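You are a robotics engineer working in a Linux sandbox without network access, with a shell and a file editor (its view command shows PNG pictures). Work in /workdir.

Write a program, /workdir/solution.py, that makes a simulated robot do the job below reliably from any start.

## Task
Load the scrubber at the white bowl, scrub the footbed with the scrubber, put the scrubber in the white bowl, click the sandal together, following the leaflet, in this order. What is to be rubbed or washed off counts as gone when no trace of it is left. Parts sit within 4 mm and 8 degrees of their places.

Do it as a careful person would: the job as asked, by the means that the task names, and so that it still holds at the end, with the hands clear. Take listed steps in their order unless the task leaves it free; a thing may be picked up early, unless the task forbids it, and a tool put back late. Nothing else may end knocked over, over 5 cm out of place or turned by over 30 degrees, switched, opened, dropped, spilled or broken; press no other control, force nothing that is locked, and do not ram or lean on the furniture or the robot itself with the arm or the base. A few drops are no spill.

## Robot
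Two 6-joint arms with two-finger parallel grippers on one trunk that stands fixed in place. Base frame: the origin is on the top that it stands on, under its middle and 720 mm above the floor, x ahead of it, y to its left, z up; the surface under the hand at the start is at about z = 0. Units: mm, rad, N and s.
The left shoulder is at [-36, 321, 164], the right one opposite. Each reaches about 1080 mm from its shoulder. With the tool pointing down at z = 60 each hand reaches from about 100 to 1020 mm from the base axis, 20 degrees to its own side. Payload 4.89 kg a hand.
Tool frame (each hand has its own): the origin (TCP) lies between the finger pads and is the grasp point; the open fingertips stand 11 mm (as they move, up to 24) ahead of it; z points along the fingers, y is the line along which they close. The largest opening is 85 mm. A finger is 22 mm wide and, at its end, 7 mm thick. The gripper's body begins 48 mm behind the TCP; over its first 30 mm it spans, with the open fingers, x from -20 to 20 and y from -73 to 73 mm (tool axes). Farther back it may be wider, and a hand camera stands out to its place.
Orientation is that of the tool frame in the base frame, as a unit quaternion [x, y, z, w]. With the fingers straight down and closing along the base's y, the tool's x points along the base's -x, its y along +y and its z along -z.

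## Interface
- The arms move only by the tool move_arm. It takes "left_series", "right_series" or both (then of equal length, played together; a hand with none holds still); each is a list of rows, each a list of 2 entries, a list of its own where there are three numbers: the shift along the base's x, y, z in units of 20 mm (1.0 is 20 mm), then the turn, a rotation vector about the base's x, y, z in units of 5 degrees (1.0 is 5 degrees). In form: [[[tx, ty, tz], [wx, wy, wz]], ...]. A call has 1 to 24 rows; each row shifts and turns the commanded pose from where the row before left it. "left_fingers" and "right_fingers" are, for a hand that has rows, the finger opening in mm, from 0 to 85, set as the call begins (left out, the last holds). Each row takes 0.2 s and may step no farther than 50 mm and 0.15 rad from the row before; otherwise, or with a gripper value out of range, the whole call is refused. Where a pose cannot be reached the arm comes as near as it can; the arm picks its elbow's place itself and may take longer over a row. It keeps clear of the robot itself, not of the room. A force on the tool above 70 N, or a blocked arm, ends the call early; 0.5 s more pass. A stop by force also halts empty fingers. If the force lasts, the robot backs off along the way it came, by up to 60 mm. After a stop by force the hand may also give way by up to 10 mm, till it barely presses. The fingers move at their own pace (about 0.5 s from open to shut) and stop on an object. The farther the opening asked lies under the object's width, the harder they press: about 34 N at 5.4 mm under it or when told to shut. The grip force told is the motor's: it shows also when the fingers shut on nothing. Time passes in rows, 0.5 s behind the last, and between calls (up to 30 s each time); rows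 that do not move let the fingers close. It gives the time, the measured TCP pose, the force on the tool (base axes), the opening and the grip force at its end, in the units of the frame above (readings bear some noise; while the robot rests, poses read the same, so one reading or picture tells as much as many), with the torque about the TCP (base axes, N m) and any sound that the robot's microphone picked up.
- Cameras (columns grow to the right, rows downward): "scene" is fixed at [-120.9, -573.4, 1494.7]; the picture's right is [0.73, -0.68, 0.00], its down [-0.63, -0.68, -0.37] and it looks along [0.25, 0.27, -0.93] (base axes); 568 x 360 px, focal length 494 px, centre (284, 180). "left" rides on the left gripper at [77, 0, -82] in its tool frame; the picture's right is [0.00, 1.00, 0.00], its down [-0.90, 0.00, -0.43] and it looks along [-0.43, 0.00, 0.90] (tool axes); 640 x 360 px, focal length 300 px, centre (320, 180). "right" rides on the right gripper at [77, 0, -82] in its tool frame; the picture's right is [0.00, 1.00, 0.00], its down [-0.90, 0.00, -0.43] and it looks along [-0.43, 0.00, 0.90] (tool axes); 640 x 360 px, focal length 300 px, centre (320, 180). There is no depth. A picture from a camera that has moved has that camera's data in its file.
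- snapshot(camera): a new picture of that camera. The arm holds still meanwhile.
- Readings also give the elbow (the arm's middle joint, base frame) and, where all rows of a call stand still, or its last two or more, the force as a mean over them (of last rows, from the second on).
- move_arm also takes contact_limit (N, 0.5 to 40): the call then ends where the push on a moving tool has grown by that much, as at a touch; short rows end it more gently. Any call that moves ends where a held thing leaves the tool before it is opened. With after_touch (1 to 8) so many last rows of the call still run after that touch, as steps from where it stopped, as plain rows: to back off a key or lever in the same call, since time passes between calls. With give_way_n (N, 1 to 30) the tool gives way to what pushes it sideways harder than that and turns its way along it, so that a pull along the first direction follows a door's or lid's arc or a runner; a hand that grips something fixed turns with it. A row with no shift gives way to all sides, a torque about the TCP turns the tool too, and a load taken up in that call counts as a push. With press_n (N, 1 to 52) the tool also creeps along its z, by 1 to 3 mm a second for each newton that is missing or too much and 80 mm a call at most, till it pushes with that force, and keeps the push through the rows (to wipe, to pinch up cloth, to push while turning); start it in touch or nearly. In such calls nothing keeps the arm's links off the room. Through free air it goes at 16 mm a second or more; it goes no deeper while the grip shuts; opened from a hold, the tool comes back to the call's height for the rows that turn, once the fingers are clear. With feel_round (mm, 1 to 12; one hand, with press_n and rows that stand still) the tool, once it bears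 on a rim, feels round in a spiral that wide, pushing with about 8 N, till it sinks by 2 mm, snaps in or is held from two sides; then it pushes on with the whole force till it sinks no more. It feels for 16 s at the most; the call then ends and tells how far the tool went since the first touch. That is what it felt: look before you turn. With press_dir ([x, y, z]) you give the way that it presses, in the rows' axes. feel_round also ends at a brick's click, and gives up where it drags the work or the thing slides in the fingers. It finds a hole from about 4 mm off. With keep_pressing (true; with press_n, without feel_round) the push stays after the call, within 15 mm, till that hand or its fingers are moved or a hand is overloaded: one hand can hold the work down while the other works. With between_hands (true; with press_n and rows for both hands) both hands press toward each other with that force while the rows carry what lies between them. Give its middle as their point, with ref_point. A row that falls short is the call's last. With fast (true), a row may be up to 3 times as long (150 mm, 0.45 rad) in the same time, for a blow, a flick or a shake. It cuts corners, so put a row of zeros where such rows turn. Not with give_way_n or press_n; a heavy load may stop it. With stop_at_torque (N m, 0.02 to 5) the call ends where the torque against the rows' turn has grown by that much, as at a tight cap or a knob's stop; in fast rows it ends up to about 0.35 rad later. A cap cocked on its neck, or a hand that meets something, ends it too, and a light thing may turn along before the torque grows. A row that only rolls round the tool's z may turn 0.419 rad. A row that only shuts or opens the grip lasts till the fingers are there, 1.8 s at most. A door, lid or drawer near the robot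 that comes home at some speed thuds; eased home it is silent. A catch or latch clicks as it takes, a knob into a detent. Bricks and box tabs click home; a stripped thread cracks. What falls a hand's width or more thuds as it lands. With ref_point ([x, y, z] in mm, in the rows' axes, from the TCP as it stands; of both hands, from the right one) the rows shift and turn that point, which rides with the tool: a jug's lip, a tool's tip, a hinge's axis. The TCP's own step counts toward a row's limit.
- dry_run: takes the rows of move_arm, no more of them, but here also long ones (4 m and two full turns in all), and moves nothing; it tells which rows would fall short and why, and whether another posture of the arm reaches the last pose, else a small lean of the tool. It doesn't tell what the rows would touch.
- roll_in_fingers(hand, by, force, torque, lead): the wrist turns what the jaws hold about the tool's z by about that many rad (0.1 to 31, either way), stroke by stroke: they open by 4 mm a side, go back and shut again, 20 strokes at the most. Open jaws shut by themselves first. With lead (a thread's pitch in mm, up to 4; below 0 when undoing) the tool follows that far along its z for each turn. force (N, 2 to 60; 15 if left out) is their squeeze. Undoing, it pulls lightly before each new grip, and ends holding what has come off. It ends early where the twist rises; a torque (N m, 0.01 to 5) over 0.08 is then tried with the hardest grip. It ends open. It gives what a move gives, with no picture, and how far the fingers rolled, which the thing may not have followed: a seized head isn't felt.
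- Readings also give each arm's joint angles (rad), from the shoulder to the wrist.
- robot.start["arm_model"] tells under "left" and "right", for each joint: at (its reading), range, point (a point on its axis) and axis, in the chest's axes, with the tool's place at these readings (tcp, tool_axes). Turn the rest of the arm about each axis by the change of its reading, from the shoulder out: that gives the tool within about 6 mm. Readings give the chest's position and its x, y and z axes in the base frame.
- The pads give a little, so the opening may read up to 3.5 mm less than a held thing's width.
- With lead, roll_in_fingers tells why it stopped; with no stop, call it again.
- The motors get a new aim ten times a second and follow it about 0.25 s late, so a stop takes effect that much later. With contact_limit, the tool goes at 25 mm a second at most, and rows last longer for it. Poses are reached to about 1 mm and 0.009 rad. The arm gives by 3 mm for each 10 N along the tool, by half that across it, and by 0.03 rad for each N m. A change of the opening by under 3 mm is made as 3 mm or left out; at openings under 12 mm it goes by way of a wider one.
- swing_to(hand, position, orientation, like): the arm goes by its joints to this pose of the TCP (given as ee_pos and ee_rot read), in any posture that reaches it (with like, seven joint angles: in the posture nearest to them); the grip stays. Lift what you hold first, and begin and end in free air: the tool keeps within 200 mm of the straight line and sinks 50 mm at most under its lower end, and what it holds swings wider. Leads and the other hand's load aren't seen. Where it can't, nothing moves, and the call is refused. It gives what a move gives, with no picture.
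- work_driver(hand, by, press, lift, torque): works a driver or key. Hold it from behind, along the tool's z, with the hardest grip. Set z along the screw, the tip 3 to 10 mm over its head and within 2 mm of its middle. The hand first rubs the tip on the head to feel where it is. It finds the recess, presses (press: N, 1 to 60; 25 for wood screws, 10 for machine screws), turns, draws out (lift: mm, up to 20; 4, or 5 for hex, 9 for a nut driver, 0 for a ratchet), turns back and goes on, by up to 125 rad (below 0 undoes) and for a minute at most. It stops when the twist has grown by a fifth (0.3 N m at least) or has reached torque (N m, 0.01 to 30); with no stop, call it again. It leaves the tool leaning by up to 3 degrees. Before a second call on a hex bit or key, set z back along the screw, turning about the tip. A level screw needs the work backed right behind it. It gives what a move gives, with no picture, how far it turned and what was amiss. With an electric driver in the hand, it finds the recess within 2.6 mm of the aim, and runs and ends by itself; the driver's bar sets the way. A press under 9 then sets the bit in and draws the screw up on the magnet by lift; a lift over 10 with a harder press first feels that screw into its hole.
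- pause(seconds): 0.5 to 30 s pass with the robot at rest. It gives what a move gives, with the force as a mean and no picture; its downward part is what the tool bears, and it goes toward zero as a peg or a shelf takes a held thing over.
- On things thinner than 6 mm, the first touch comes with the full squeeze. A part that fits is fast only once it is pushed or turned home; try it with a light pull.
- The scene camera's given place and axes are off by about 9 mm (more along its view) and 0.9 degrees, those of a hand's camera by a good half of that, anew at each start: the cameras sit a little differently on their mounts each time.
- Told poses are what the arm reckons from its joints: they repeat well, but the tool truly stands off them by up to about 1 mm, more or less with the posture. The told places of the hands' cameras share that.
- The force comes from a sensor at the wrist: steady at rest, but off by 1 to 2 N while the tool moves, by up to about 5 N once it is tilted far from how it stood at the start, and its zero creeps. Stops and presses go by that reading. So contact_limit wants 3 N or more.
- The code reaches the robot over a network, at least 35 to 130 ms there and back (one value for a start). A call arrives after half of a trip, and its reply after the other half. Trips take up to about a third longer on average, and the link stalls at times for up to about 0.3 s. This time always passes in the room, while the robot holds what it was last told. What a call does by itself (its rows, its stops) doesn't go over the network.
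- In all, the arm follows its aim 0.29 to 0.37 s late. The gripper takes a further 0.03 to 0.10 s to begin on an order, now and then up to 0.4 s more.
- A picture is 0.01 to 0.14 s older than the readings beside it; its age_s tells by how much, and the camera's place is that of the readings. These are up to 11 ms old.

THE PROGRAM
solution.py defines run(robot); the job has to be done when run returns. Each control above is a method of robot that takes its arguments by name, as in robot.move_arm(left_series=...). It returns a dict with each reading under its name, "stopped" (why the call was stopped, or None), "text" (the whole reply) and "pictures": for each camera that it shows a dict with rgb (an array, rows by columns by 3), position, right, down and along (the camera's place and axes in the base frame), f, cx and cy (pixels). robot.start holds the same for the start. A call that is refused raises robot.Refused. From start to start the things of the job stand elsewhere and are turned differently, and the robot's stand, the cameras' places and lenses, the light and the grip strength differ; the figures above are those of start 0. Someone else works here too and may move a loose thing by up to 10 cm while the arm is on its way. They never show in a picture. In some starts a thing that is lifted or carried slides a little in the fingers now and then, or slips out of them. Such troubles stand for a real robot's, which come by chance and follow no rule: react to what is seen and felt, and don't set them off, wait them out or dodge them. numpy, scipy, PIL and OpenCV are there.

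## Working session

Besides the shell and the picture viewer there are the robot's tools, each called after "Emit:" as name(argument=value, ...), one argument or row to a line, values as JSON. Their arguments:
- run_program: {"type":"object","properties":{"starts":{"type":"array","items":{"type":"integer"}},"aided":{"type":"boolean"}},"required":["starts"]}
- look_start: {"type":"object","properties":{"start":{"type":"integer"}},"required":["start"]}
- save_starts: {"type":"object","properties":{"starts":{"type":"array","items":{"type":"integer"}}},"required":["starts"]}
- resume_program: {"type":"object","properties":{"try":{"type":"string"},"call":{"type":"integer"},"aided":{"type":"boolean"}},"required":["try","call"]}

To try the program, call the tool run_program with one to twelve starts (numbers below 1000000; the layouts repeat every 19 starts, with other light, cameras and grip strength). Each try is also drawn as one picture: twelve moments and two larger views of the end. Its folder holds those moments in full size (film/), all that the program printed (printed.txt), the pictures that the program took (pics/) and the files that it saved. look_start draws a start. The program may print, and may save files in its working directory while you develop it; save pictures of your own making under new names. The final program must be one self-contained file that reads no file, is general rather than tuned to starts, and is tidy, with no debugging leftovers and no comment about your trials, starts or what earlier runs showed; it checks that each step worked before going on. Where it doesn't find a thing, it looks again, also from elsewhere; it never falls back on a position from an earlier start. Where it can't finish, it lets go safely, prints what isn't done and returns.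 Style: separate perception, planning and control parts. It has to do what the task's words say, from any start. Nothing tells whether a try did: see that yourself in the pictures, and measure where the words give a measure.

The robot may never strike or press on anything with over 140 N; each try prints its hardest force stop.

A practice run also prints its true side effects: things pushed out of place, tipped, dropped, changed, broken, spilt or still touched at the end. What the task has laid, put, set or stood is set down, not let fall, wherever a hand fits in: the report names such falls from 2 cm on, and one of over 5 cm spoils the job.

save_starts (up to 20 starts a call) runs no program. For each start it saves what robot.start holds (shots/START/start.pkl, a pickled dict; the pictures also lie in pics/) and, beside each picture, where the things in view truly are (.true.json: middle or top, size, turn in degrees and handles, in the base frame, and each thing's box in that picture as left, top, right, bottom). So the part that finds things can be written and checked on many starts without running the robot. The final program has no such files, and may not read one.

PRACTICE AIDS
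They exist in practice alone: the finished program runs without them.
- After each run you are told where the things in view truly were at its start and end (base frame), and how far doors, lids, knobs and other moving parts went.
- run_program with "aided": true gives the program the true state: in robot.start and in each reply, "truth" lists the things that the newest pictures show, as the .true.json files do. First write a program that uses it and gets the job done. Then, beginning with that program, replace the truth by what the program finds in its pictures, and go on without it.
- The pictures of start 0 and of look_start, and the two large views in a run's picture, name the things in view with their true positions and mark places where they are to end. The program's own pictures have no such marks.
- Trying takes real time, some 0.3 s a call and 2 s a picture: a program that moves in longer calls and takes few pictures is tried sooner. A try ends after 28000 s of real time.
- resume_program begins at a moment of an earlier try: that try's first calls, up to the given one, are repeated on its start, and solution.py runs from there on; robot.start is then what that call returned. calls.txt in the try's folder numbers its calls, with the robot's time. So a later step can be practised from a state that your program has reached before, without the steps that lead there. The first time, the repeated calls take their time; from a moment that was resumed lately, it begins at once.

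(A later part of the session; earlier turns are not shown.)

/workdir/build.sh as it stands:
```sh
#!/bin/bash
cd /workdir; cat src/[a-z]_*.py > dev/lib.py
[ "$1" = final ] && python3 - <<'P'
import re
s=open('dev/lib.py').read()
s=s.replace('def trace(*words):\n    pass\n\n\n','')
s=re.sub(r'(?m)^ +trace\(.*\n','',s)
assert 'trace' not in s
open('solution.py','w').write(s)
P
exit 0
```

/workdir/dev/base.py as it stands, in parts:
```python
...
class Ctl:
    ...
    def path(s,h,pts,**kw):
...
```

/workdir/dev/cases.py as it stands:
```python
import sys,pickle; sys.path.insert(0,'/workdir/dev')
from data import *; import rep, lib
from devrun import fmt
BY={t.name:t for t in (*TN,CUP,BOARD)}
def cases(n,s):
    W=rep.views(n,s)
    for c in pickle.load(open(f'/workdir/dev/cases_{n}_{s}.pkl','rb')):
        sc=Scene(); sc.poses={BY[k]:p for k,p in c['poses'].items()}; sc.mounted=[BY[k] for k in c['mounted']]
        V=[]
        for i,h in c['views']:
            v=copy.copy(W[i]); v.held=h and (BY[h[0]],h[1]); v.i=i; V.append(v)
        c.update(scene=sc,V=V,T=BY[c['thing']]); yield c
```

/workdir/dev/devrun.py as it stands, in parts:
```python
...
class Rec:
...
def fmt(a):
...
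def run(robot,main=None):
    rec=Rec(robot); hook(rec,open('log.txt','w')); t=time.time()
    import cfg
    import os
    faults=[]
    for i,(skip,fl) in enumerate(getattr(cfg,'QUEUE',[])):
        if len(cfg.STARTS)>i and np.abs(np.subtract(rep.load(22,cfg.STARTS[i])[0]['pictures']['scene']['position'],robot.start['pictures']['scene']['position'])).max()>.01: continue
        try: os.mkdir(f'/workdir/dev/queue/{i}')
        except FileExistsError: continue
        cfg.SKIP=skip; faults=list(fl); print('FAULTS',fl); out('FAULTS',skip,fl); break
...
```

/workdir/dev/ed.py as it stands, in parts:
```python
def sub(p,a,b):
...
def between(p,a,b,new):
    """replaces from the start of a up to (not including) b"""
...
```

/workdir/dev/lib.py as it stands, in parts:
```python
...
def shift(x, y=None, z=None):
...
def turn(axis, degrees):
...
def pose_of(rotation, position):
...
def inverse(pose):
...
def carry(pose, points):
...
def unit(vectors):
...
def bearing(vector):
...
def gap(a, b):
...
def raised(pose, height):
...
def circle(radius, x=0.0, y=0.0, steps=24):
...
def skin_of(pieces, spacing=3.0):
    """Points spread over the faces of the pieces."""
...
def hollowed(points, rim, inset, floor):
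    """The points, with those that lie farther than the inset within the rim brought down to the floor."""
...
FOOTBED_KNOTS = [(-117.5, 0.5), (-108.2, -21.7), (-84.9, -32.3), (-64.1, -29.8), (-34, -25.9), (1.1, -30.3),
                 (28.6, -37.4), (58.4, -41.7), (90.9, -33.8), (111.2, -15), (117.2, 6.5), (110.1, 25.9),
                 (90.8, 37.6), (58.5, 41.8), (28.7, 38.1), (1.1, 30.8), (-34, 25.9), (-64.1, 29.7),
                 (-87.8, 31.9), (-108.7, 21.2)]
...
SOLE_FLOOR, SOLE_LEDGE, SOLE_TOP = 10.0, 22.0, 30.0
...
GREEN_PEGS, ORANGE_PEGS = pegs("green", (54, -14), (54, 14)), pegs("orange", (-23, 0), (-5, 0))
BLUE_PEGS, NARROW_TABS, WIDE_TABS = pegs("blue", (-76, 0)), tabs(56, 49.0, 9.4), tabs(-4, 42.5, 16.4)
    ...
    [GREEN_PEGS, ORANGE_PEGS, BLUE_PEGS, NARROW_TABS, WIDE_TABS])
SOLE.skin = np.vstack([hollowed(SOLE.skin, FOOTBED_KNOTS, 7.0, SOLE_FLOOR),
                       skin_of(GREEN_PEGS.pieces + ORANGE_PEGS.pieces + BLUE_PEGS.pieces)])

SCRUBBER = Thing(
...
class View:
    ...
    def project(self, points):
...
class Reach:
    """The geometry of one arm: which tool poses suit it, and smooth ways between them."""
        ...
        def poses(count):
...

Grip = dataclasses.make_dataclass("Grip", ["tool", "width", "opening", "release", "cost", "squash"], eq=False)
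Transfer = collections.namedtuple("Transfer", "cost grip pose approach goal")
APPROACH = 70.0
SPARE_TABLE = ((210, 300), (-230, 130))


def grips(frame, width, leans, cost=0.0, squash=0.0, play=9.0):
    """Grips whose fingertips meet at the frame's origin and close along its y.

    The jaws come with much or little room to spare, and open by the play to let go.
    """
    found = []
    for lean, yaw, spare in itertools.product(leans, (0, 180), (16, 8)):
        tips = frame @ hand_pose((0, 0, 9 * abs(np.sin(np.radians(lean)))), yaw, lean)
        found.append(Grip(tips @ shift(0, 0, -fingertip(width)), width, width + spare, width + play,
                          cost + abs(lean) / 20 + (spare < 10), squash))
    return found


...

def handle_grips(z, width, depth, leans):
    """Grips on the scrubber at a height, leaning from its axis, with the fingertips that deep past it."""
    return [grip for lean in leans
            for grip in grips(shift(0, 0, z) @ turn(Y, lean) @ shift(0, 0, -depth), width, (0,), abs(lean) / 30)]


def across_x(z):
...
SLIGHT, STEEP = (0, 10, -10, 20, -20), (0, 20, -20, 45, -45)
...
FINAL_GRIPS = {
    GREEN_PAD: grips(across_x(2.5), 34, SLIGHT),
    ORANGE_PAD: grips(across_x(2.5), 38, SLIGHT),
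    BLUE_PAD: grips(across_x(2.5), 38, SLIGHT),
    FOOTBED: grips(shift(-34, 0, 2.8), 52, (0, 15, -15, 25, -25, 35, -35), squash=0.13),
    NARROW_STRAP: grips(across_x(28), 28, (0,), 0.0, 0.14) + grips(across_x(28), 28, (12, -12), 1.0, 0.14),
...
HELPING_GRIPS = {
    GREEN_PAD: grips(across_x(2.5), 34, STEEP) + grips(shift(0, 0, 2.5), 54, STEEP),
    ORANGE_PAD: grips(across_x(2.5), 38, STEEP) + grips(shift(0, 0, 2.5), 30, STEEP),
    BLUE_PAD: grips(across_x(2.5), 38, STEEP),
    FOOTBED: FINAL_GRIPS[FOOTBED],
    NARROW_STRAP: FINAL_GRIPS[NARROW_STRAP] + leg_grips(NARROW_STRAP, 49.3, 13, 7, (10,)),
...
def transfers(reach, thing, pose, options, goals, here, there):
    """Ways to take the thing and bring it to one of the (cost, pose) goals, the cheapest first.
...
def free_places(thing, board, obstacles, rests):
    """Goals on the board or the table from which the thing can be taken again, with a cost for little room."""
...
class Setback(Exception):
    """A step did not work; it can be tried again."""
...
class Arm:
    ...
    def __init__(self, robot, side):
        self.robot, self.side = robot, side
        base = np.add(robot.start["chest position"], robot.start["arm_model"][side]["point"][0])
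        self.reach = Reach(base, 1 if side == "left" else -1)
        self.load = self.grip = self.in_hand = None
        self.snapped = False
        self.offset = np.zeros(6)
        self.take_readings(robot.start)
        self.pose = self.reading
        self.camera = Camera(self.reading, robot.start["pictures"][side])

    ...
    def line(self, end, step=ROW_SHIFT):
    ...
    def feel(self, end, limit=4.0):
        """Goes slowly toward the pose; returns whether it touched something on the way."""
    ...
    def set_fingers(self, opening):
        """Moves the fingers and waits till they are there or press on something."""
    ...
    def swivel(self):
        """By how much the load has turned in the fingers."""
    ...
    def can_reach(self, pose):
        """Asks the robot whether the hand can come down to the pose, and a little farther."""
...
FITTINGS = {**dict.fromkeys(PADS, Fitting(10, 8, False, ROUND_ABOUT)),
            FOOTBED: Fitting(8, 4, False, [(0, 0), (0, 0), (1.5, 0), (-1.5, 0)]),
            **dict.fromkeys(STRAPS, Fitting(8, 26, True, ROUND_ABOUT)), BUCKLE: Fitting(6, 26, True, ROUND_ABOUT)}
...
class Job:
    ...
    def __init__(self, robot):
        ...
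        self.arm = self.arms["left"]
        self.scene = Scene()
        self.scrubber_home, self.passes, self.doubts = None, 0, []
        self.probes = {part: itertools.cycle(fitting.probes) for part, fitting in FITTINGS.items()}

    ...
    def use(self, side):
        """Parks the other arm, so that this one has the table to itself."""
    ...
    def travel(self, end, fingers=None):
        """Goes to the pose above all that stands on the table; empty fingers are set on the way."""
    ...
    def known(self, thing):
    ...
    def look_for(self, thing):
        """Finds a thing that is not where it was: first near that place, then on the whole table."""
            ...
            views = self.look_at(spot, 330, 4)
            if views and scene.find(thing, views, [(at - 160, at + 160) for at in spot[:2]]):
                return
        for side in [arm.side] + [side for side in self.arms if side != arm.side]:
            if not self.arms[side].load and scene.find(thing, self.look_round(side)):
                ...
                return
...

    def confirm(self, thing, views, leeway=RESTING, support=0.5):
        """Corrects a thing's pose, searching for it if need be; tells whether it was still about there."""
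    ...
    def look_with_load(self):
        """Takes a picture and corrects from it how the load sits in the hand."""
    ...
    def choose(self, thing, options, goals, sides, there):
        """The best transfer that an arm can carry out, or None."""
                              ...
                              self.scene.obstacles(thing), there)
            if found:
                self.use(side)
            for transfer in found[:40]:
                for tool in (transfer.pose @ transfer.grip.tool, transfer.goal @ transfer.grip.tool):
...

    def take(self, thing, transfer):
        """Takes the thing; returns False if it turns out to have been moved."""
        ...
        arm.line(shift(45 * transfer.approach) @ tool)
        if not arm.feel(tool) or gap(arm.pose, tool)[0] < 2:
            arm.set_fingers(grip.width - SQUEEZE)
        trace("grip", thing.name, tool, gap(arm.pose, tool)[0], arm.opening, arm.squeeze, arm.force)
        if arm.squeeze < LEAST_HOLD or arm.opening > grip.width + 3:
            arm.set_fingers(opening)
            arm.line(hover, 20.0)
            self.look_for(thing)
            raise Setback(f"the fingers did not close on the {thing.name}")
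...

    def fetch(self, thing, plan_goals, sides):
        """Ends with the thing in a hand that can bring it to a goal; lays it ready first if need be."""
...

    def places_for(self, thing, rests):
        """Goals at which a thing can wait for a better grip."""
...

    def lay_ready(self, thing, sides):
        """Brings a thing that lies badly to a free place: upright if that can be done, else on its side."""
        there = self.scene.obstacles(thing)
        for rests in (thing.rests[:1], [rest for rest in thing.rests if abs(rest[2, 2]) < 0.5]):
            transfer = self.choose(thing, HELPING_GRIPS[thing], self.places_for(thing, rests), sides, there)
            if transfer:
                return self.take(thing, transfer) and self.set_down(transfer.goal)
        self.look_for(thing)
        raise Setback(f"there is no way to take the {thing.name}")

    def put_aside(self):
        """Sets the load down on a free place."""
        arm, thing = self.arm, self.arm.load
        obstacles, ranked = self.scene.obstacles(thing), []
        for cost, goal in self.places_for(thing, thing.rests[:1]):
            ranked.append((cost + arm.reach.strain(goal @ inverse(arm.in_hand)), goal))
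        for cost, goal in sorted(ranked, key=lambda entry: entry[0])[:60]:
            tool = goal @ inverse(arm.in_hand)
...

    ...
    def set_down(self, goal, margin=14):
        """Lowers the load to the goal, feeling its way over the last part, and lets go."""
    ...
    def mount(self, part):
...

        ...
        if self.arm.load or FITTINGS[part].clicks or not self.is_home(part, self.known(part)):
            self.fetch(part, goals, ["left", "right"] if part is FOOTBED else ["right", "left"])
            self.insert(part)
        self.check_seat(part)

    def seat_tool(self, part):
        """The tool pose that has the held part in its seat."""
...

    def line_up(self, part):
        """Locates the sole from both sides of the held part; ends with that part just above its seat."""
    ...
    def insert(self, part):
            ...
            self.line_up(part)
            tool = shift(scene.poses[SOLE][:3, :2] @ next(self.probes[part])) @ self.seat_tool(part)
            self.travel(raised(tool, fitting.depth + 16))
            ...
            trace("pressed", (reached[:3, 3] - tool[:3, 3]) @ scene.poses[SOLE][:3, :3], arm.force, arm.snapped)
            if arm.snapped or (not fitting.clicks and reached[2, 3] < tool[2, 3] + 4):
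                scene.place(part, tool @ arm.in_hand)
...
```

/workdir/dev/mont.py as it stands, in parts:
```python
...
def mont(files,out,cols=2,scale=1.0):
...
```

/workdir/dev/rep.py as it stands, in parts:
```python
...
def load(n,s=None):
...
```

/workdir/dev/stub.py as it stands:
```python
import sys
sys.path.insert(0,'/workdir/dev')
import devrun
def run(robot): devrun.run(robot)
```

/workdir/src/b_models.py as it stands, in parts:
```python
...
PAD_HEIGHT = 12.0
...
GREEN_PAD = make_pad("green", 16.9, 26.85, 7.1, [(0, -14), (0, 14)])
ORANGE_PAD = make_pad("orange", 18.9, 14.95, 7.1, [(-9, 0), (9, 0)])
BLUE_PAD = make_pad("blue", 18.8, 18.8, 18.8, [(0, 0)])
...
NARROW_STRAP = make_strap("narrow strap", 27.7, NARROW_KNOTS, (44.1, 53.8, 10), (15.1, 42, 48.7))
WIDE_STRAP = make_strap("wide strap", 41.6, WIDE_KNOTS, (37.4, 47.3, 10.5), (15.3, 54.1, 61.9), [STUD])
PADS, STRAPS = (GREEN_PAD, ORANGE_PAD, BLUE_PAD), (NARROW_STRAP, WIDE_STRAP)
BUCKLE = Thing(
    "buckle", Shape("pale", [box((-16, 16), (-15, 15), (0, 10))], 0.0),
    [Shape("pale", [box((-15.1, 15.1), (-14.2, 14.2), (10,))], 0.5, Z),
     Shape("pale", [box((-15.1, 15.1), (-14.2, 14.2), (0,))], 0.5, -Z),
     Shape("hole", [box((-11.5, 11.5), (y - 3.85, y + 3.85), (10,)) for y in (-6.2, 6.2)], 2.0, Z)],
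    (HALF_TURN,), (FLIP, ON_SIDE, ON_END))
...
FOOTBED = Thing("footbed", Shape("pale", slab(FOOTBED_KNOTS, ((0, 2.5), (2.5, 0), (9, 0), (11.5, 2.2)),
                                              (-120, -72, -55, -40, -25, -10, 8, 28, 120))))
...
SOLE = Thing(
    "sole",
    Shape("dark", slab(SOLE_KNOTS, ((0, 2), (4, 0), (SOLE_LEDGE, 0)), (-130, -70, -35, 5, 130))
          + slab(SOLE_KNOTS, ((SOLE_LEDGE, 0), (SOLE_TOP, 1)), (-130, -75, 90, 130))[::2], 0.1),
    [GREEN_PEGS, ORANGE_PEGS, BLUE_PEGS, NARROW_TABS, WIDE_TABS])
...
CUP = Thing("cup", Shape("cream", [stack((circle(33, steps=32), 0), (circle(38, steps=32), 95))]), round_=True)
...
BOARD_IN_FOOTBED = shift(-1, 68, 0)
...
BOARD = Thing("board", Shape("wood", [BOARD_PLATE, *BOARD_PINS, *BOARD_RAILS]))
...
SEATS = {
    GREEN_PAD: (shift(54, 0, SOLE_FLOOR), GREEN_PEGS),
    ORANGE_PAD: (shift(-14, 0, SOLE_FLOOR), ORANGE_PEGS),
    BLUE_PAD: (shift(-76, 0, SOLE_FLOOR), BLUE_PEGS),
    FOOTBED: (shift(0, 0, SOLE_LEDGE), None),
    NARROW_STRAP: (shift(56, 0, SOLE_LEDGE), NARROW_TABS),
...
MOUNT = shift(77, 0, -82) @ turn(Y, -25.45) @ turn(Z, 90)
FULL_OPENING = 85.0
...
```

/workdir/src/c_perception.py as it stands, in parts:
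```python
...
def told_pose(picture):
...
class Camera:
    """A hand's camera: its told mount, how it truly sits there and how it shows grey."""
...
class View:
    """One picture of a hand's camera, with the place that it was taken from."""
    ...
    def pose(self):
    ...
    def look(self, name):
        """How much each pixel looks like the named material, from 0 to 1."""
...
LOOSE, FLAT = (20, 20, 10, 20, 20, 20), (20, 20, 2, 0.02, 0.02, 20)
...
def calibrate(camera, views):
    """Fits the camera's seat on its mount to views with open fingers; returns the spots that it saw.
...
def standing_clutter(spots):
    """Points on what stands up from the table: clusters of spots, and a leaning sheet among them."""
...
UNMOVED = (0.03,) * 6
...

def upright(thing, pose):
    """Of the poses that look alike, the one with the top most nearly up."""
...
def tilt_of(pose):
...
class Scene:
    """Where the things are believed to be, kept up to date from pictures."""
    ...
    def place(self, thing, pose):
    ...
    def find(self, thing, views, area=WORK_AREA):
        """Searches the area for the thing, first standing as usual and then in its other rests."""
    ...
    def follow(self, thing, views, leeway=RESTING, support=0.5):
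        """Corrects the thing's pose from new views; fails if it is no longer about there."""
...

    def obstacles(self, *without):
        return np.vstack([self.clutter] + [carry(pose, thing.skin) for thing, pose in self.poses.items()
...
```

```bash
cd /workdir; cat > /tmp/e.py <<'E'
import sys; sys.path.insert(0,'/workdir/dev')
from ed import *
# --- perception: neighbours
sub('P','''    def obstacles(self, *without):''','''    def loose_parts_near(self, thing, distance):
        """The other parts, not yet mounted, within the distance of the thing, the nearest first."""
        aways = {part: gap(self.poses[part], self.poses[thing])[0] for part in SEATS
                 if part in self.poses and part not in self.mounted and part is not thing}
        return sorted((part for part in aways if aways[part] < distance), key=aways.get)

    def review(self, things, views):
        """Finds those of the things anew that the views do not show in their places."""
        for thing in things:
            if not self.follow(thing, views):
                self.find(thing, views, area_around(self.poses[thing][:3, 3]))

    def obstacles(self, *without):''')
sub('P','''def upright(thing, pose):''','''def area_around(spot):
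    return [(at - 160, at + 160) for at in spot[:2]]


def upright(thing, pose):''')
sub('J','''            if views and scene.find(thing, views, [(at - 160, at + 160) for at in spot[:2]]):
                return
''','''            if views and scene.find(thing, views, area_around(spot)):
                scene.review([part for part in scene.loose_parts_near(thing, 190) if part is not arm.load], views)
                return
''')
# --- shallow grips
sub('L','''Grip = dataclasses.make_dataclass("Grip", ["tool", "width", "opening", "release", "cost", "squash"], eq=False)
Transfer = collections.namedtuple("Transfer", "cost grip pose approach goal")
APPROACH = 70.0
SPARE_TABLE = ((210, 300), (-230, 130))
''','''Transfer = collections.namedtuple("Transfer", "cost grip pose approach goal")
APPROACH = 70.0
SPARE_TABLE = ((210, 300), (-230, 130))


@dataclasses.dataclass(eq=False)
class Grip:
    """A way to hold a thing."""

    tool: np.ndarray  # the tool's pose in the thing's frame
    width: float  # of the thing between the jaws
    opening: float  # of the jaws as they come
    release: float  # their opening to let go
    cost: float
    squash: float  # the share by which they narrow the thing
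    plunge: float = 0.0  # how much deeper they go if nothing is in the way
''')
sub('L','''def handle_grips(''','''def brim_grips(pad):
    """Grips from all sides on just the top of a pad that is hemmed in."""
    found = []
    for yaw in range(0, 180, 15):
        width = np.ptp(pad.body.corners @ turn(Z, yaw)[:3, 1])
        found += grips(shift(0, 0, PAD_HEIGHT - 0.8) @ turn(Z, yaw), width, (0,), 4 + width / 20)[1::2]
    return [dataclasses.replace(grip, plunge=6.0) for grip in found]


def handle_grips(''')
sub('L','''    GREEN_PAD: grips(across_x(2.5), 34, STEEP) + grips(shift(0, 0, 2.5), 54, STEEP),
    ORANGE_PAD: grips(across_x(2.5), 38, STEEP) + grips(shift(0, 0, 2.5), 30, STEEP),
    BLUE_PAD: grips(across_x(2.5), 38, STEEP),
''','''    GREEN_PAD: grips(across_x(2.5), 34, STEEP) + grips(shift(0, 0, 2.5), 54, STEEP) + brim_grips(GREEN_PAD),
    ORANGE_PAD: grips(across_x(2.5), 38, STEEP) + grips(shift(0, 0, 2.5), 30, STEEP) + brim_grips(ORANGE_PAD),
    BLUE_PAD: grips(across_x(2.5), 38, STEEP) + brim_grips(BLUE_PAD)[:2],
''')
sub('J','''        if not arm.feel(tool) or gap(arm.pose, tool)[0] < 2:
''','''        if not arm.feel(tool @ shift(0, 0, grip.plunge)) or (inverse(tool) @ arm.pose)[2, 3] > -2:
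''')
# --- fetch / lay_ready
between('J','''    def fetch(self''','''    def places_for''','''    def fetch(self, thing, plan_goals, sides, prepare=None):
        """Ends with the thing in a hand that can bring it to a goal; lays it ready first if need be.

        Returns whether the thing was taken anew; prepare is then called beforehand with the tool's goal.
        """
        for side, arm in self.arms.items():
            if arm.load:
                self.use(side)
                if arm.load is thing and arm.grip in FINAL_GRIPS[thing] and arm.swivel() < 15:
                    return False
                self.put_aside()
        for _ in range(5):
            self.known(thing)
            goals, there = plan_goals()
            transfer = self.choose(thing, FINAL_GRIPS[thing], goals, sides, there)
            if transfer is None:
                self.lay_ready(thing, sides)
                continue
            if prepare:
                prepare(transfer.goal @ transfer.grip.tool)
            if self.take(thing, transfer):
                return True
        raise Setback(f"the {thing.name} could not be taken")

''')
between('J','''    def lay_ready(self''','''    def put_aside''','''    def lay_ready(self, thing, sides):
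        """Brings a thing that lies badly to a free place, upright or else on its side, or clears a neighbour away."""
        scene = self.scene
        choices = [(thing, thing.rests[:1]), (thing, [rest for rest in thing.rests if abs(rest[2, 2]) < 0.5])]
        neighbours = [(part, part.rests[:1]) for part in scene.loose_parts_near(thing, 80) if part is not FOOTBED]
        choices[1 if tilt_of(scene.poses[thing]) < 45 else 2:] = neighbours
        for moved, rests in choices:
            goals, there = self.places_for(moved, rests), scene.obstacles(moved)
            transfer = self.choose(moved, HELPING_GRIPS[moved], goals, sides, there)
            if transfer:
                if self.take(moved, transfer):
                    self.set_down(transfer.goal)
                return
        self.look_for(thing)
        raise Setback(f"there is no way to take the {thing.name}")

''')
sub('J','''            self.fetch(part, goals, ["left", "right"] if part is FOOTBED else ["right", "left"])
            self.insert(part)
''','''            sides = ["left", "right"] if part is FOOTBED else ["right", "left"]
            self.insert(part, self.fetch(part, goals, sides, self.locate_sole))
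''')
between('J','''    def line_up(self''','''            tool = shift(scene.poses[SOLE]''','''    def locate_sole(self, tool):
        """Locates the sole from both sides of a tool pose over it, where the arm's errors are much the same."""
        views = []
        for along in (55, -55):
            self.travel(shift(along * unit(tool[:3, 1] * (1, 1, 0))) @ raised(tool, 65), FULL_OPENING)
            views.append(self.look_with_load() if self.arm.load else self.arm.look())
        if not self.confirm(SOLE, views, FLAT, 0.42):
            raise Setback("the sole was moved")

    def line_up(self, part):
        """Brings the held part just above its seat and checks that the sole is still there."""
        self.travel(raised(self.seat_tool(part), FITTINGS[part].depth + 16))
        view = self.look_with_load() if part in (*PADS, BUCKLE) else self.arm.look()
        if not self.confirm(SOLE, [view], UNMOVED, 0.32):
            raise Setback("the sole was moved")

    def insert(self, part, located):
        """Pushes the held part home and lets go; if it does not go in, sets it down for a new grip."""
        arm, scene, fitting = self.arm, self.scene, FITTINGS[part]
        for again in (False, True) if arm.can_reach(self.seat_tool(part)) else ():
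            if again or not located:
                self.locate_sole(self.seat_tool(part))
            self.line_up(part)
''')
sub('J','reached[2, 3] < tool[2, 3] + 4)','reached[2, 3] < tool[2, 3] + 0.6 * fitting.depth)')
E
python3 /tmp/e.py; ./build.sh; cat > dev/pics.py <<'E'
"""views from the pictures of an unaided try"""
import sys,glob,json,os,pickle; sys.path.insert(0,'/workdir/dev')
from cases import *
def pics(n,s):
    d=f'/workdir/runs/{n:03d}_start{s}/pics/'; W=[]; cams={}
    for f in sorted(glob.glob(d+'*.json')):
        h=f[:-5].split('_')[-1]
        if h not in('left','right') or f.endswith('.true.json'): continue
        p=json.load(open(f)); p['rgb']=cv2.imread(f[:-4]+'png')[...,::-1].copy()
        if h not in cams: cams[h]=Camera(told_pose(p)@inverse(MOUNT),p); continue
        v=View(cams[h],p,85.); v.hand=h; v.call=int(os.path.basename(f)[:3]); W.append(v)
    for h in cams: cams[h].spots=calibrate(cams[h],[w for w in W if w.hand==h][:7])
    return W
def P(x,y,z,a,b,c): return pose_of(Rotation.from_euler('xyz',(a,b,c),degrees=True).as_matrix(),(x,y,z))
st,_=rep.load(22,132)
R={s:Reach(np.add(st['chest position'],st['arm_model'][s]['point'][0]),1 if s=='left' else -1) for s in('left','right')}
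def surveyed(W):
    sc=Scene(); sc.clutter=standing_clutter(np.vstack([W[0].camera.spots,W[7].camera.spots]))
    sc.find(CUP,W[:7],((200,480),(-720,-200)))
    for t in (SOLE,FOOTBED,*PADS,*STRAPS,BUCKLE): sc.find(t,W[:7])
    lying=sc.poses[FOOTBED]; sc.poses[BOARD]=shift(*lying[:2,3],0)@turn(Z,bearing(lying[:3,0]))@BOARD_IN_FOOTBED
    loose=sc.obstacles(CUP,BOARD)[len(sc.clutter):]; sc.clutter=sc.clutter[KDTree(loose).query(sc.clutter)[0]>12]
    return sc
def helping(sc,thing,rests=None):
    t=time.time(); goals=free_places(thing,sc.poses[BOARD],sc.obstacles(thing),rests or thing.rests[:1])
    f=transfers(R['right'],thing,sc.poses[thing],HELPING_GRIPS[thing],goals,sc.obstacles(thing),sc.obstacles(thing))
    print(thing.name,len(goals),len(f),round(time.time()-t,1),[(round(x.cost,1),round(x.grip.width),fmt(x.pose@x.grip.tool),fmt(x.goal@x.grip.tool)) for x in f[:1]])
E
cat > /tmp/g.py <<'E'
import sys; sys.path.insert(0,'/workdir/dev')
from pics import *
W=pics(24,204); sc=surveyed(W); sc.place(GREEN_PAD,sc.poses[SOLE]@SEATS[GREEN_PAD][0]); sc.mounted=[GREEN_PAD]
print(sc.find(ORANGE_PAD,W[-4:],area_around((230,13))),fmt(sc.poses[ORANGE_PAD]),fmt(sc.poses[SOLE])); helping(sc,ORANGE_PAD)
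W=pics(24,207); sc=surveyed(W)
for t in (*PADS,FOOTBED): sc.place(t,sc.poses[SOLE]@SEATS[t][0]); sc.mounted.append(t)
t=time.time(); sc.review(sc.loose_parts_near(NARROW_STRAP,190),W[-4:]); print(time.time()-t,fmt(sc.poses[WIDE_STRAP]))
print(len(transfers(R['right'],NARROW_STRAP,sc.poses[NARROW_STRAP],FINAL_GRIPS[NARROW_STRAP],[(0,sc.poses[SOLE]@SEATS[NARROW_STRAP][0])],sc.obstacles(NARROW_STRAP),np.zeros((0,3)))))
helping(sc,NARROW_STRAP); helping(sc,WIDE_STRAP)
E
python3 /tmp/g.py
```

```text
True (230.4 14.1 11.3 | 0.1 -0.8 41.1) (229.3 9.6 0.1 | -0.0 0.0 15.6)
orange pad 256 108 8.9 [(np.float64(7.5), 42, '(230.1 13.7 44.5 | -179.4 0.5 -78.9)', '(359.3 -447.8 41.2 | 180.0 0.0 150.0)')]
0.7800076007843018 (403.5 -254.2 8.4 | 0.2 0.1 88.0)
0
narrow strap 84 12 2.1 [(np.float64(5.0), 10, '(446.8 -320.0 36.7 | 169.2 -47.9 98.8)', '(433.9 -435.3 36.9 | 169.6 -47.5 127.7)')]
wide strap 55 36 6.2 [(np.float64(5.9), 10, '(363.0 -224.1 39.5 | 176.8 -48.1 -89.6)', '(248.3 175.6 31.0 | 177.0 -48.0 -117.8)')]
```

```bash
cd /workdir; cat > /tmp/e.py <<'E'
import sys; sys.path.insert(0,'/workdir/dev')
from ed import *
between('J','''        choices = [(thing, thing.rests[:1])''','''        for moved, rests in choices''','''        choices = [(thing, thing.rests[:1])]
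        if tilt_of(scene.poses[thing]) > 45:
            choices.append((thing, [rest for rest in thing.rests if abs(rest[2, 2]) < 0.5]))
        choices += [(part, part.rests[:1]) for part in scene.loose_parts_near(thing, 80) if part is not FOOTBED]
''')
sub('dev/devrun.py','''    rec=Rec(robot); hook''','''    if not {'left','right'}<=set(robot.start.get('pictures') or {}):
        st=dict(rep.load(22,132)[0]); st.update(robot.start); st['pictures']={h:robot.snapshot(camera=h)['pictures'][h] for h in('left','right')}
        robot.start.update(st)
    rec=Rec(robot); hook''')
E
python3 /tmp/e.py; ./build.sh; cp dev/stub.py solution.py; cp dev/lib.py dev/lib025.py; cat > dev/cfg.py <<'E'
SKIP=['scrub','put the footbed','strap','buckle','over']
MAXSB=5
E
tail -3 runs/024_start204/calls.txt; cd runs/024_start204; ls pics/*.png | sed -n '34,50p' | tr '\n' ' '; sed -n '170,200p' calls.txt | awk '{printf "%s:%s ",$1,$4}'
```

```text
316 490.8 s snapshot
317 492.2 s move_arm
318 496.3 s move_arm
pics/190_right.png pics/193_right.png pics/202_right.png pics/207_right.png pics/214_right.png pics/218_right.png pics/224_right.png pics/229_right.png pics/233_right.png pics/237_right.png pics/242_right.png pics/246_right.png pics/250_right.png pics/254_right.png pics/259_right.png pics/263_right.png pics/267_right.png 170:move_arm 171:snapshot 172:dry_run 173:dry_run 174:move_arm 175:move_arm 176:snapshot 177:move_arm 178:move_arm 179:move_arm 180:move_arm 181:move_arm 182:snapshot 183:dry_run 184:move_arm 185:move_arm 186:snapshot 187:move_arm 188:move_arm 189:dry_run 190:move_arm 191:move_arm 192:snapshot 193:dry_run 194:move_arm 195:move_arm 196:snapshot 197:dry_run 198:move_arm 199:move_arm 200:snapshot 
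```

Emit:
resume_program(
  try="024_start204",
  call=192,
  aided=true,
)

```text
start 204: the program ran to its end; ended at 645 s after 218 calls; force stops 0; side effects: none; picture: runs/025_start204/film.png
truly, at the start (base frame, mm): scrubber middle [258.0, 137.0, 43.0], turned -74.0 degrees; white bowl middle [302.0, 305.0, 30.0], turned 47.0 degrees; footbed middle [256.0, -329.0, 22.0], turned -90.0 degrees; black sandal sole middle [230.0, 9.0, 15.0], turned 16.0 degrees; blue heel pad middle [432.0, -421.0, 14.0], turned -124.0 degrees; orange arch pad middle [451.0, -512.0, 6.0], turned 108.0 degrees; green ball pad middle [409.0, -364.0, 14.0], turned -90.0 degrees; wide strap middle [380.0, -209.0, 42.0], turned -90.0 degrees; narrow strap middle [380.0, -284.0, 33.0], turned -90.0 degrees; silver buckle middle [341.0, -349.0, 13.0], turned -90.0 degrees; green screw cap middle [620.0, -610.0, 165.0], turned -90.0 degrees; yellow hand brush middle [520.0, 62.0, 12.0], turned -73.0 degrees; blue screw cap middle [630.0, -720.0, 145.0], turned -90.0 degrees; steel pump dish middle [630.0, 242.0, 95.0], slid to -0.0 (shut 0.0, open 6.0); black left sandal middle [642.0, -18.0, 40.0], turned 45.0 degrees; white wipe middle [475.0, -91.0, 30.0], its own corners [[470.0, -13.0, 26.0], [408.0, -155.0, 1.0], [522.0, -179.0, 0.0], [494.0, -19.0, 24.0]], 58% lying open
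truly, at the end (base frame, mm): scrubber middle [303.0, 304.0, 48.0], turned -18.0 degrees; white bowl middle [302.0, 305.0, 30.0], turned 47.0 degrees; footbed middle [256.0, -328.0, 22.0], turned -91.0 degrees; black sandal sole middle [251.0, -7.0, 15.0], turned 16.0 degrees; blue heel pad middle [432.0, -421.0, 14.0], turned -124.0 degrees; orange arch pad middle [252.0, -2.0, 16.0], turned -130.0 degrees; green ball pad middle [303.0, 8.0, 16.0], turned -163.0 degrees; wide strap middle [380.0, -209.0, 42.0], turned -90.0 degrees; narrow strap middle [380.0, -284.0, 33.0], turned -90.0 degrees; silver buckle middle [341.0, -349.0, 13.0], turned -90.0 degrees; pale blue toothbrush middle [415.0, 91.0, 7.0], turned 95.0 degrees; yellow tape roll middle [480.0, -48.0, 15.0], turned -50.0 degrees; white wipe middle [475.0, -91.0, 30.0], its own corners [[470.0, -13.0, 26.0], [408.0, -155.0, 1.0], [522.0, -179.0, 0.0], [494.0, -19.0, 24.0]], 58% lying open; yellow hand brush middle [520.0, 62.0, 12.0], turned -73.0 degrees; sandal board middle [325.0, -329.0, 11.0], turned -90.0 degrees; black left sandal middle [642.0, -18.0, 40.0], turned 45.0 degrees
truly, parts that move: steel pump dish slides from 0 (shut) to 6 (open) mm: -0 at the start, -0 to -0 on the way, -0 at the end; stain remover spray trigger turns from 0 (shut) to 20 (open) degrees: -0 at the start, -0 to -0 on the way, -0 at the end
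Setback: the orange pad slipped out of the fingers
Setback: the fingers did not close on the orange pad
Setback: the fingers did not close on the orange pad
Setback: the fingers did not close on the orange pad
Setback: the fingers did not close on the orange pad
Setback: the fingers did not close on the orange pad
in run
    try: (main or lib.run)(rec)
         ~~~~~~~~~~~~~~~~~^^^^^
  File "/workdir/dev/lib.py", line 1946, in run
    job.attempt(steps[0][1])
    ~~~~~~~~~~~^^^^^^^^^^^^^
  File "/workdir/dev/lib.py", line 1469, in attempt
    print("Setback:", setback)
    ~~~~~^^^^^^^^^^^^^^^^^^^^^
  File "/workdir/dev/devrun.py", line 36, in pr
    if rec.sb>cfg.MAXSB: builtins.print(*w); raise DevCap('dev cap')
                                             ^^^^^^^^^^^^^^^^^^^^^^^
devrun.DevCap: dev cap
```

```bash
cd /workdir; grep -v "follow \(green\|blue\|wide\|narrow\|buckle\|footbed\)" runs/025_start204/log.txt | sed -n '11,42p' | cut -c1-170
```

```text
 44/13  find scrubber True [sup 0.75 n158 (302.3 304.3 5.9 | 0.2 -0.6 1.9)] 
 44/13  PRINT Done: look round
 44/13  seated green pad 1.9 5.6
 46/14  follow sole False [sup 0.00 n0 (228.9 9.5 0.1 | -0.0 0.0 15.8)] moved 0.0 0.0
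 58/17  follow sole True [sup 0.74 n1197 (228.2 9.5 -0.4 | -0.0 0.0 15.8)] moved 0.7 0.0
 58/17  seated green pad 1.1 0.3
 58/17  PRINT Done: put the green pad in
 58/17  seated orange pad 17.6 25.8
 65/18  follow orange pad True [sup 0.70 n93 (229.9 14.8 10.8 | 5.1 -1.4 41.4)] moved 0.3 1.0
 67/18     ~ ['stopped in row 11 (right hand): the force on the tool changed by as much as was asked; the commanded pose now ']
 68/18  grip orange pad (231.3 12.0 44.7 | 175.5 2.7 -123.6) 0.7 28.3 1.8 [-0.8, 1.1, 5.7]
 69/18     ~ ['stopped in row 4 (right hand): the held thing left the tool; the commanded pose is now the measured one']
 69/18  PRINT Setback: the orange pad slipped out of the fingers
 86/22  find orange pad True [sup 0.73 n227 (229.5 15.4 11.1 | -0.5 1.0 -130.4)] 
 86/22  seated orange pad 17.6 33.8
 91/23  follow orange pad True [sup 0.65 n92 (229.6 15.1 11.2 | 0.0 0.0 -130.1)] moved 0.3 1.1
 93/23     ~ ['stopped in row 11 (right hand): the force on the tool changed by as much as was asked; the commanded pose now ']
 94/23  grip orange pad (229.6 15.1 45.8 | -180.0 0.0 -130.1) 0.7 22.8 0.4 [-0.9, -0.3, 2.7]
112/27  find orange pad True [sup 0.74 n228 (234.5 11.7 11.3 | -1.3 -1.0 49.7)] moved 6.0 179.8
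112/27  PRINT Setback: the fingers did not close on the orange pad
112/27  seated orange pad 20.5 33.9
117/28  follow orange pad True [sup 0.64 n93 (234.0 11.6 11.3 | 0.0 -0.0 49.7)] moved 0.5 1.6
119/28     ~ ['stopped in row 11 (right hand): the force on the tool changed by as much as was asked; the commanded pose now ']
120/28  grip orange pad (234.0 11.6 45.8 | 180.0 0.0 -130.3) 1.5 22.8 1.3 [-1.9, 1.3, 2.4]
138/32  find orange pad True [sup 0.72 n228 (235.6 11.1 11.1 | 0.7 -0.3 49.9)] moved 1.6 0.8
138/32  PRINT Setback: the fingers did not close on the orange pad
138/32  seated orange pad 21.6 34.1
143/33  follow orange pad True [sup 0.61 n92 (235.9 10.8 11.1 | -0.0 -0.0 49.9)] moved 0.5 0.8
145/33     ~ ['stopped in row 11 (right hand): the force on the tool changed by as much as was asked; the commanded pose now ']
146/33  grip orange pad (235.9 10.8 45.6 | -180.0 0.0 -130.1) 0.7 22.3 0.4 [-0.7, 0.0, 2.6]
164/37  find orange pad True [sup 0.74 n228 (242.0 6.6 10.9 | -1.0 -0.8 50.0)] moved 7.4 1.3
164/37  PRINT Setback: the fingers did not close on the orange pad
```

```bash
cd /workdir; cat > /tmp/e.py <<'E'
import sys; sys.path.insert(0,'/workdir/dev')
from ed import *
sub('M','''SOLE.skin = np.vstack([hollowed(SOLE.skin, FOOTBED_KNOTS, 7.0, SOLE_FLOOR),
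                       skin_of(GREEN_PEGS.pieces + ORANGE_PEGS.pieces + BLUE_PEGS.pieces)])
''','''# As an obstacle the sole is hollow, and its pegs count as lower than they are: fingertips may rest on them.
SOLE.skin = np.vstack([hollowed(SOLE.skin, FOOTBED_KNOTS, 7.0, SOLE_FLOOR),
                       skin_of(GREEN_PEGS.pieces + ORANGE_PEGS.pieces + BLUE_PEGS.pieces) - 2.5 * Z])
''')
sub('L','PAD_HEIGHT - 0.8) @ turn(Z, yaw), width, (0,), 4 + width / 20)','PAD_HEIGHT - 2.2) @ turn(Z, yaw), width, (0,), 4 + width / 20)')
sub('J','''            if found:
                self.use(side)
''','''            found.sort(key=lambda transfer: self.failures_at(transfer.pose @ transfer.grip.tool))
            if found:
                self.use(side)
''')
sub('J','''    def take(self, thing, transfer):''','''    def failures_at(self, tool):
        return sum(far < 8 and turned < 10 for far, turned in (gap(tool, failed) for failed in self.failed_grips))

    def take(self, thing, transfer):''')
sub('J','''            arm.set_fingers(opening)
            arm.line(hover, 20.0)
''','''            self.failed_grips.append(tool)
            arm.set_fingers(opening)
            arm.line(hover, 20.0)
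''')
sub('J','''        self.scrubber_home, self.passes, self.doubts = None, 0, []
''','''        self.scrubber_home, self.passes, self.failed_grips, self.doubts = None, 0, [], []
''')
E
python3 /tmp/e.py; ./build.sh; cp dev/lib.py dev/lib026.py; cat > /tmp/g.py <<'E'
import sys; sys.path.insert(0,'/workdir/dev')
from pics import *
W=pics(24,204); sc=surveyed(W); sc.place(GREEN_PAD,sc.poses[SOLE]@SEATS[GREEN_PAD][0]); sc.mounted=[GREEN_PAD]
print(sc.find(ORANGE_PAD,W[-4:],area_around((230,13))),fmt(sc.poses[ORANGE_PAD]),fmt(sc.poses[SOLE])); helping(sc,ORANGE_PAD)
sc.poses[ORANGE_PAD]=raised(sc.poses[ORANGE_PAD],-1.5); helping(sc,ORANGE_PAD)
ims=[]
for v in (W[-1],W[-4]):
    pts=carry(sc.poses[SOLE],SOLE.skin[np.abs(SOLE.skin[:,2]-22)<.1]); px=v.project(pts); lo=px.min(0).astype(int)-5; hi=px.max(0).astype(int)+5; lo=np.maximum(lo,0)
    im=cv2.resize((255*(v.rgb[lo[1]:hi[1],lo[0]:hi[0],::-1]/255)**.5).astype(np.uint8),None,fx=3,fy=3,interpolation=cv2.INTER_CUBIC)
    for p in px: cv2.circle(im,tuple(((p-lo+.5)*3).astype(int).tolist()),1,(0,0,255),-1)
    ims.append(im)
mont(ims,'/workdir/v/a.png')
E
python3 /tmp/g.py
```

```text
True (230.4 14.1 11.3 | 0.1 -0.8 41.1) (229.3 9.6 0.1 | -0.0 0.0 15.6)
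orange pad 254 36 4.7 [(np.float64(7.4), 38, '(230.1 13.7 43.7 | -179.2 0.1 -48.9)', '(359.4 -423.8 40.4 | 180.0 0.0 180.0)')]
orange pad 254 36 4.6 [(np.float64(7.9), 42, '(230.1 13.7 41.6 | -179.4 0.5 -78.9)', '(359.3 -447.8 39.8 | 180.0 0.0 150.0)')]
```

View /workdir/v/a.png

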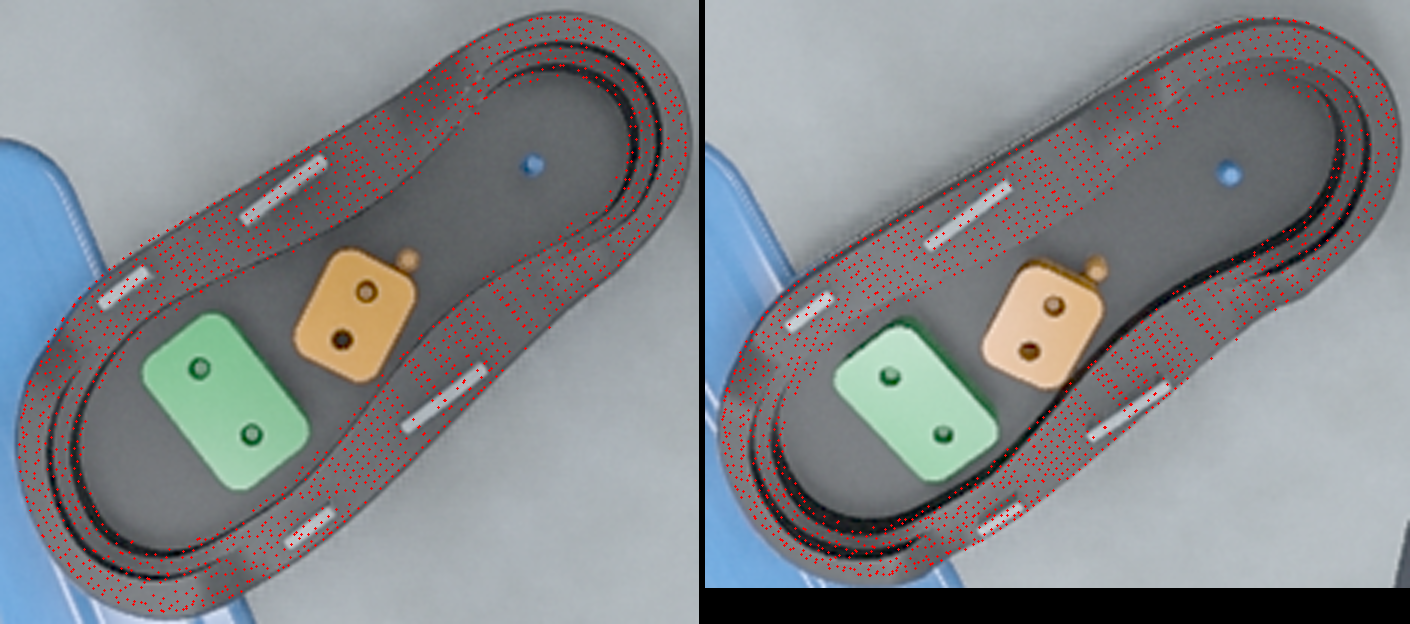

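```bash
cd /workdir; sed -i 's/PAD_HEIGHT - 2.2) @/PAD_HEIGHT - 3.4) @/; s/plunge=6.0/plunge=4.0/' src/d_planning.py; sed -i 's/BLUE_PEGS.pieces) - 2.5 \* Z/BLUE_PEGS.pieces) - 4 * Z/' src/b_models.py; ./build.sh; cp dev/lib.py dev/lib026.py; python3 /tmp/g.py
```

```text
True (230.4 14.1 11.3 | 0.1 -0.8 41.1) (229.3 9.6 0.1 | -0.0 0.0 15.6)
orange pad 254 36 4.5 [(np.float64(7.4), 38, '(230.1 13.7 42.5 | -179.2 0.1 -48.9)', '(359.4 -423.8 39.2 | 180.0 0.0 180.0)')]
orange pad 254 36 4.9 [(np.float64(7.6), 42, '(230.1 13.7 40.4 | -179.4 0.5 -78.9)', '(359.3 -447.8 38.6 | 180.0 0.0 150.0)')]
```

Emit:
resume_program(
  try="024_start204",
  call=192,
  aided=true,
)

```text
start 204: the program ran to its end; ended at 531 s after 141 calls; force stops 0; side effects: none; picture: runs/026_start204/film.png
truly, at the start (base frame, mm): scrubber middle [258.0, 137.0, 43.0], turned -74.0 degrees; white bowl middle [302.0, 305.0, 30.0], turned 47.0 degrees; footbed middle [256.0, -329.0, 22.0], turned -90.0 degrees; black sandal sole middle [230.0, 9.0, 15.0], turned 16.0 degrees; blue heel pad middle [432.0, -421.0, 14.0], turned -124.0 degrees; orange arch pad middle [451.0, -512.0, 6.0], turned 108.0 degrees; green ball pad middle [409.0, -364.0, 14.0], turned -90.0 degrees; wide strap middle [380.0, -209.0, 42.0], turned -90.0 degrees; narrow strap middle [380.0, -284.0, 33.0], turned -90.0 degrees; silver buckle middle [341.0, -349.0, 13.0], turned -90.0 degrees; green screw cap middle [620.0, -610.0, 165.0], turned -90.0 degrees; yellow hand brush middle [520.0, 62.0, 12.0], turned -73.0 degrees; blue screw cap middle [630.0, -720.0, 145.0], turned -90.0 degrees; steel pump dish middle [630.0, 242.0, 95.0], slid to -0.0 (shut 0.0, open 6.0); black left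 sandal middle [642.0, -18.0, 40.0], turned 45.0 degrees; white wipe middle [475.0, -91.0, 30.0], its own corners [[470.0, -13.0, 26.0], [408.0, -155.0, 1.0], [522.0, -179.0, 0.0], [494.0, -19.0, 24.0]], 58% lying open
truly, at the end (base frame, mm): scrubber middle [303.0, 304.0, 48.0], turned -18.0 degrees; white bowl middle [302.0, 305.0, 30.0], turned 47.0 degrees; footbed middle [256.0, -328.0, 22.0], turned -91.0 degrees; bowl top [302.0, 305.0, 5.0], turned 47.0 degrees; black sandal sole middle [229.0, 9.0, 15.0], turned 16.0 degrees; blue heel pad middle [155.0, -12.0, 16.0], turned -178.0 degrees; orange arch pad middle [215.0, 6.0, 16.0], turned 16.0 degrees; green ball pad middle [280.0, 24.0, 16.0], turned -164.0 degrees; wide strap middle [380.0, -209.0, 42.0], turned -90.0 degrees; narrow strap middle [380.0, -284.0, 33.0], turned -90.0 degrees; silver buckle middle [341.0, -349.0, 13.0], turned -90.0 degrees; steel pump dish middle [630.0, 242.0, 95.0], slid to -0.0 (shut 0.0, open 6.0)
truly, parts that move: steel pump dish slides from 0 (shut) to 6 (open) mm: -0 at the start, -0 to -0 on the way, -0 at the end
The job is done.
```

```bash
cd /workdir; cat > dev/cfg.py <<'E'
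SKIP=[]
MAXSB=6
A=['scrub']; S=['pad','put the footbed','strap','buckle','over']
STARTS=[126,130]
QUEUE=[(A,[('orange pad','end',1),('narrow strap','mid',1),('buckle','end',1)]),
(S,[('scrubber','end',1)]),
]
E
rm -rf dev/queue; mkdir dev/queue; cp dev/lib.py dev/lib027.py
```

```text
(no output)
```

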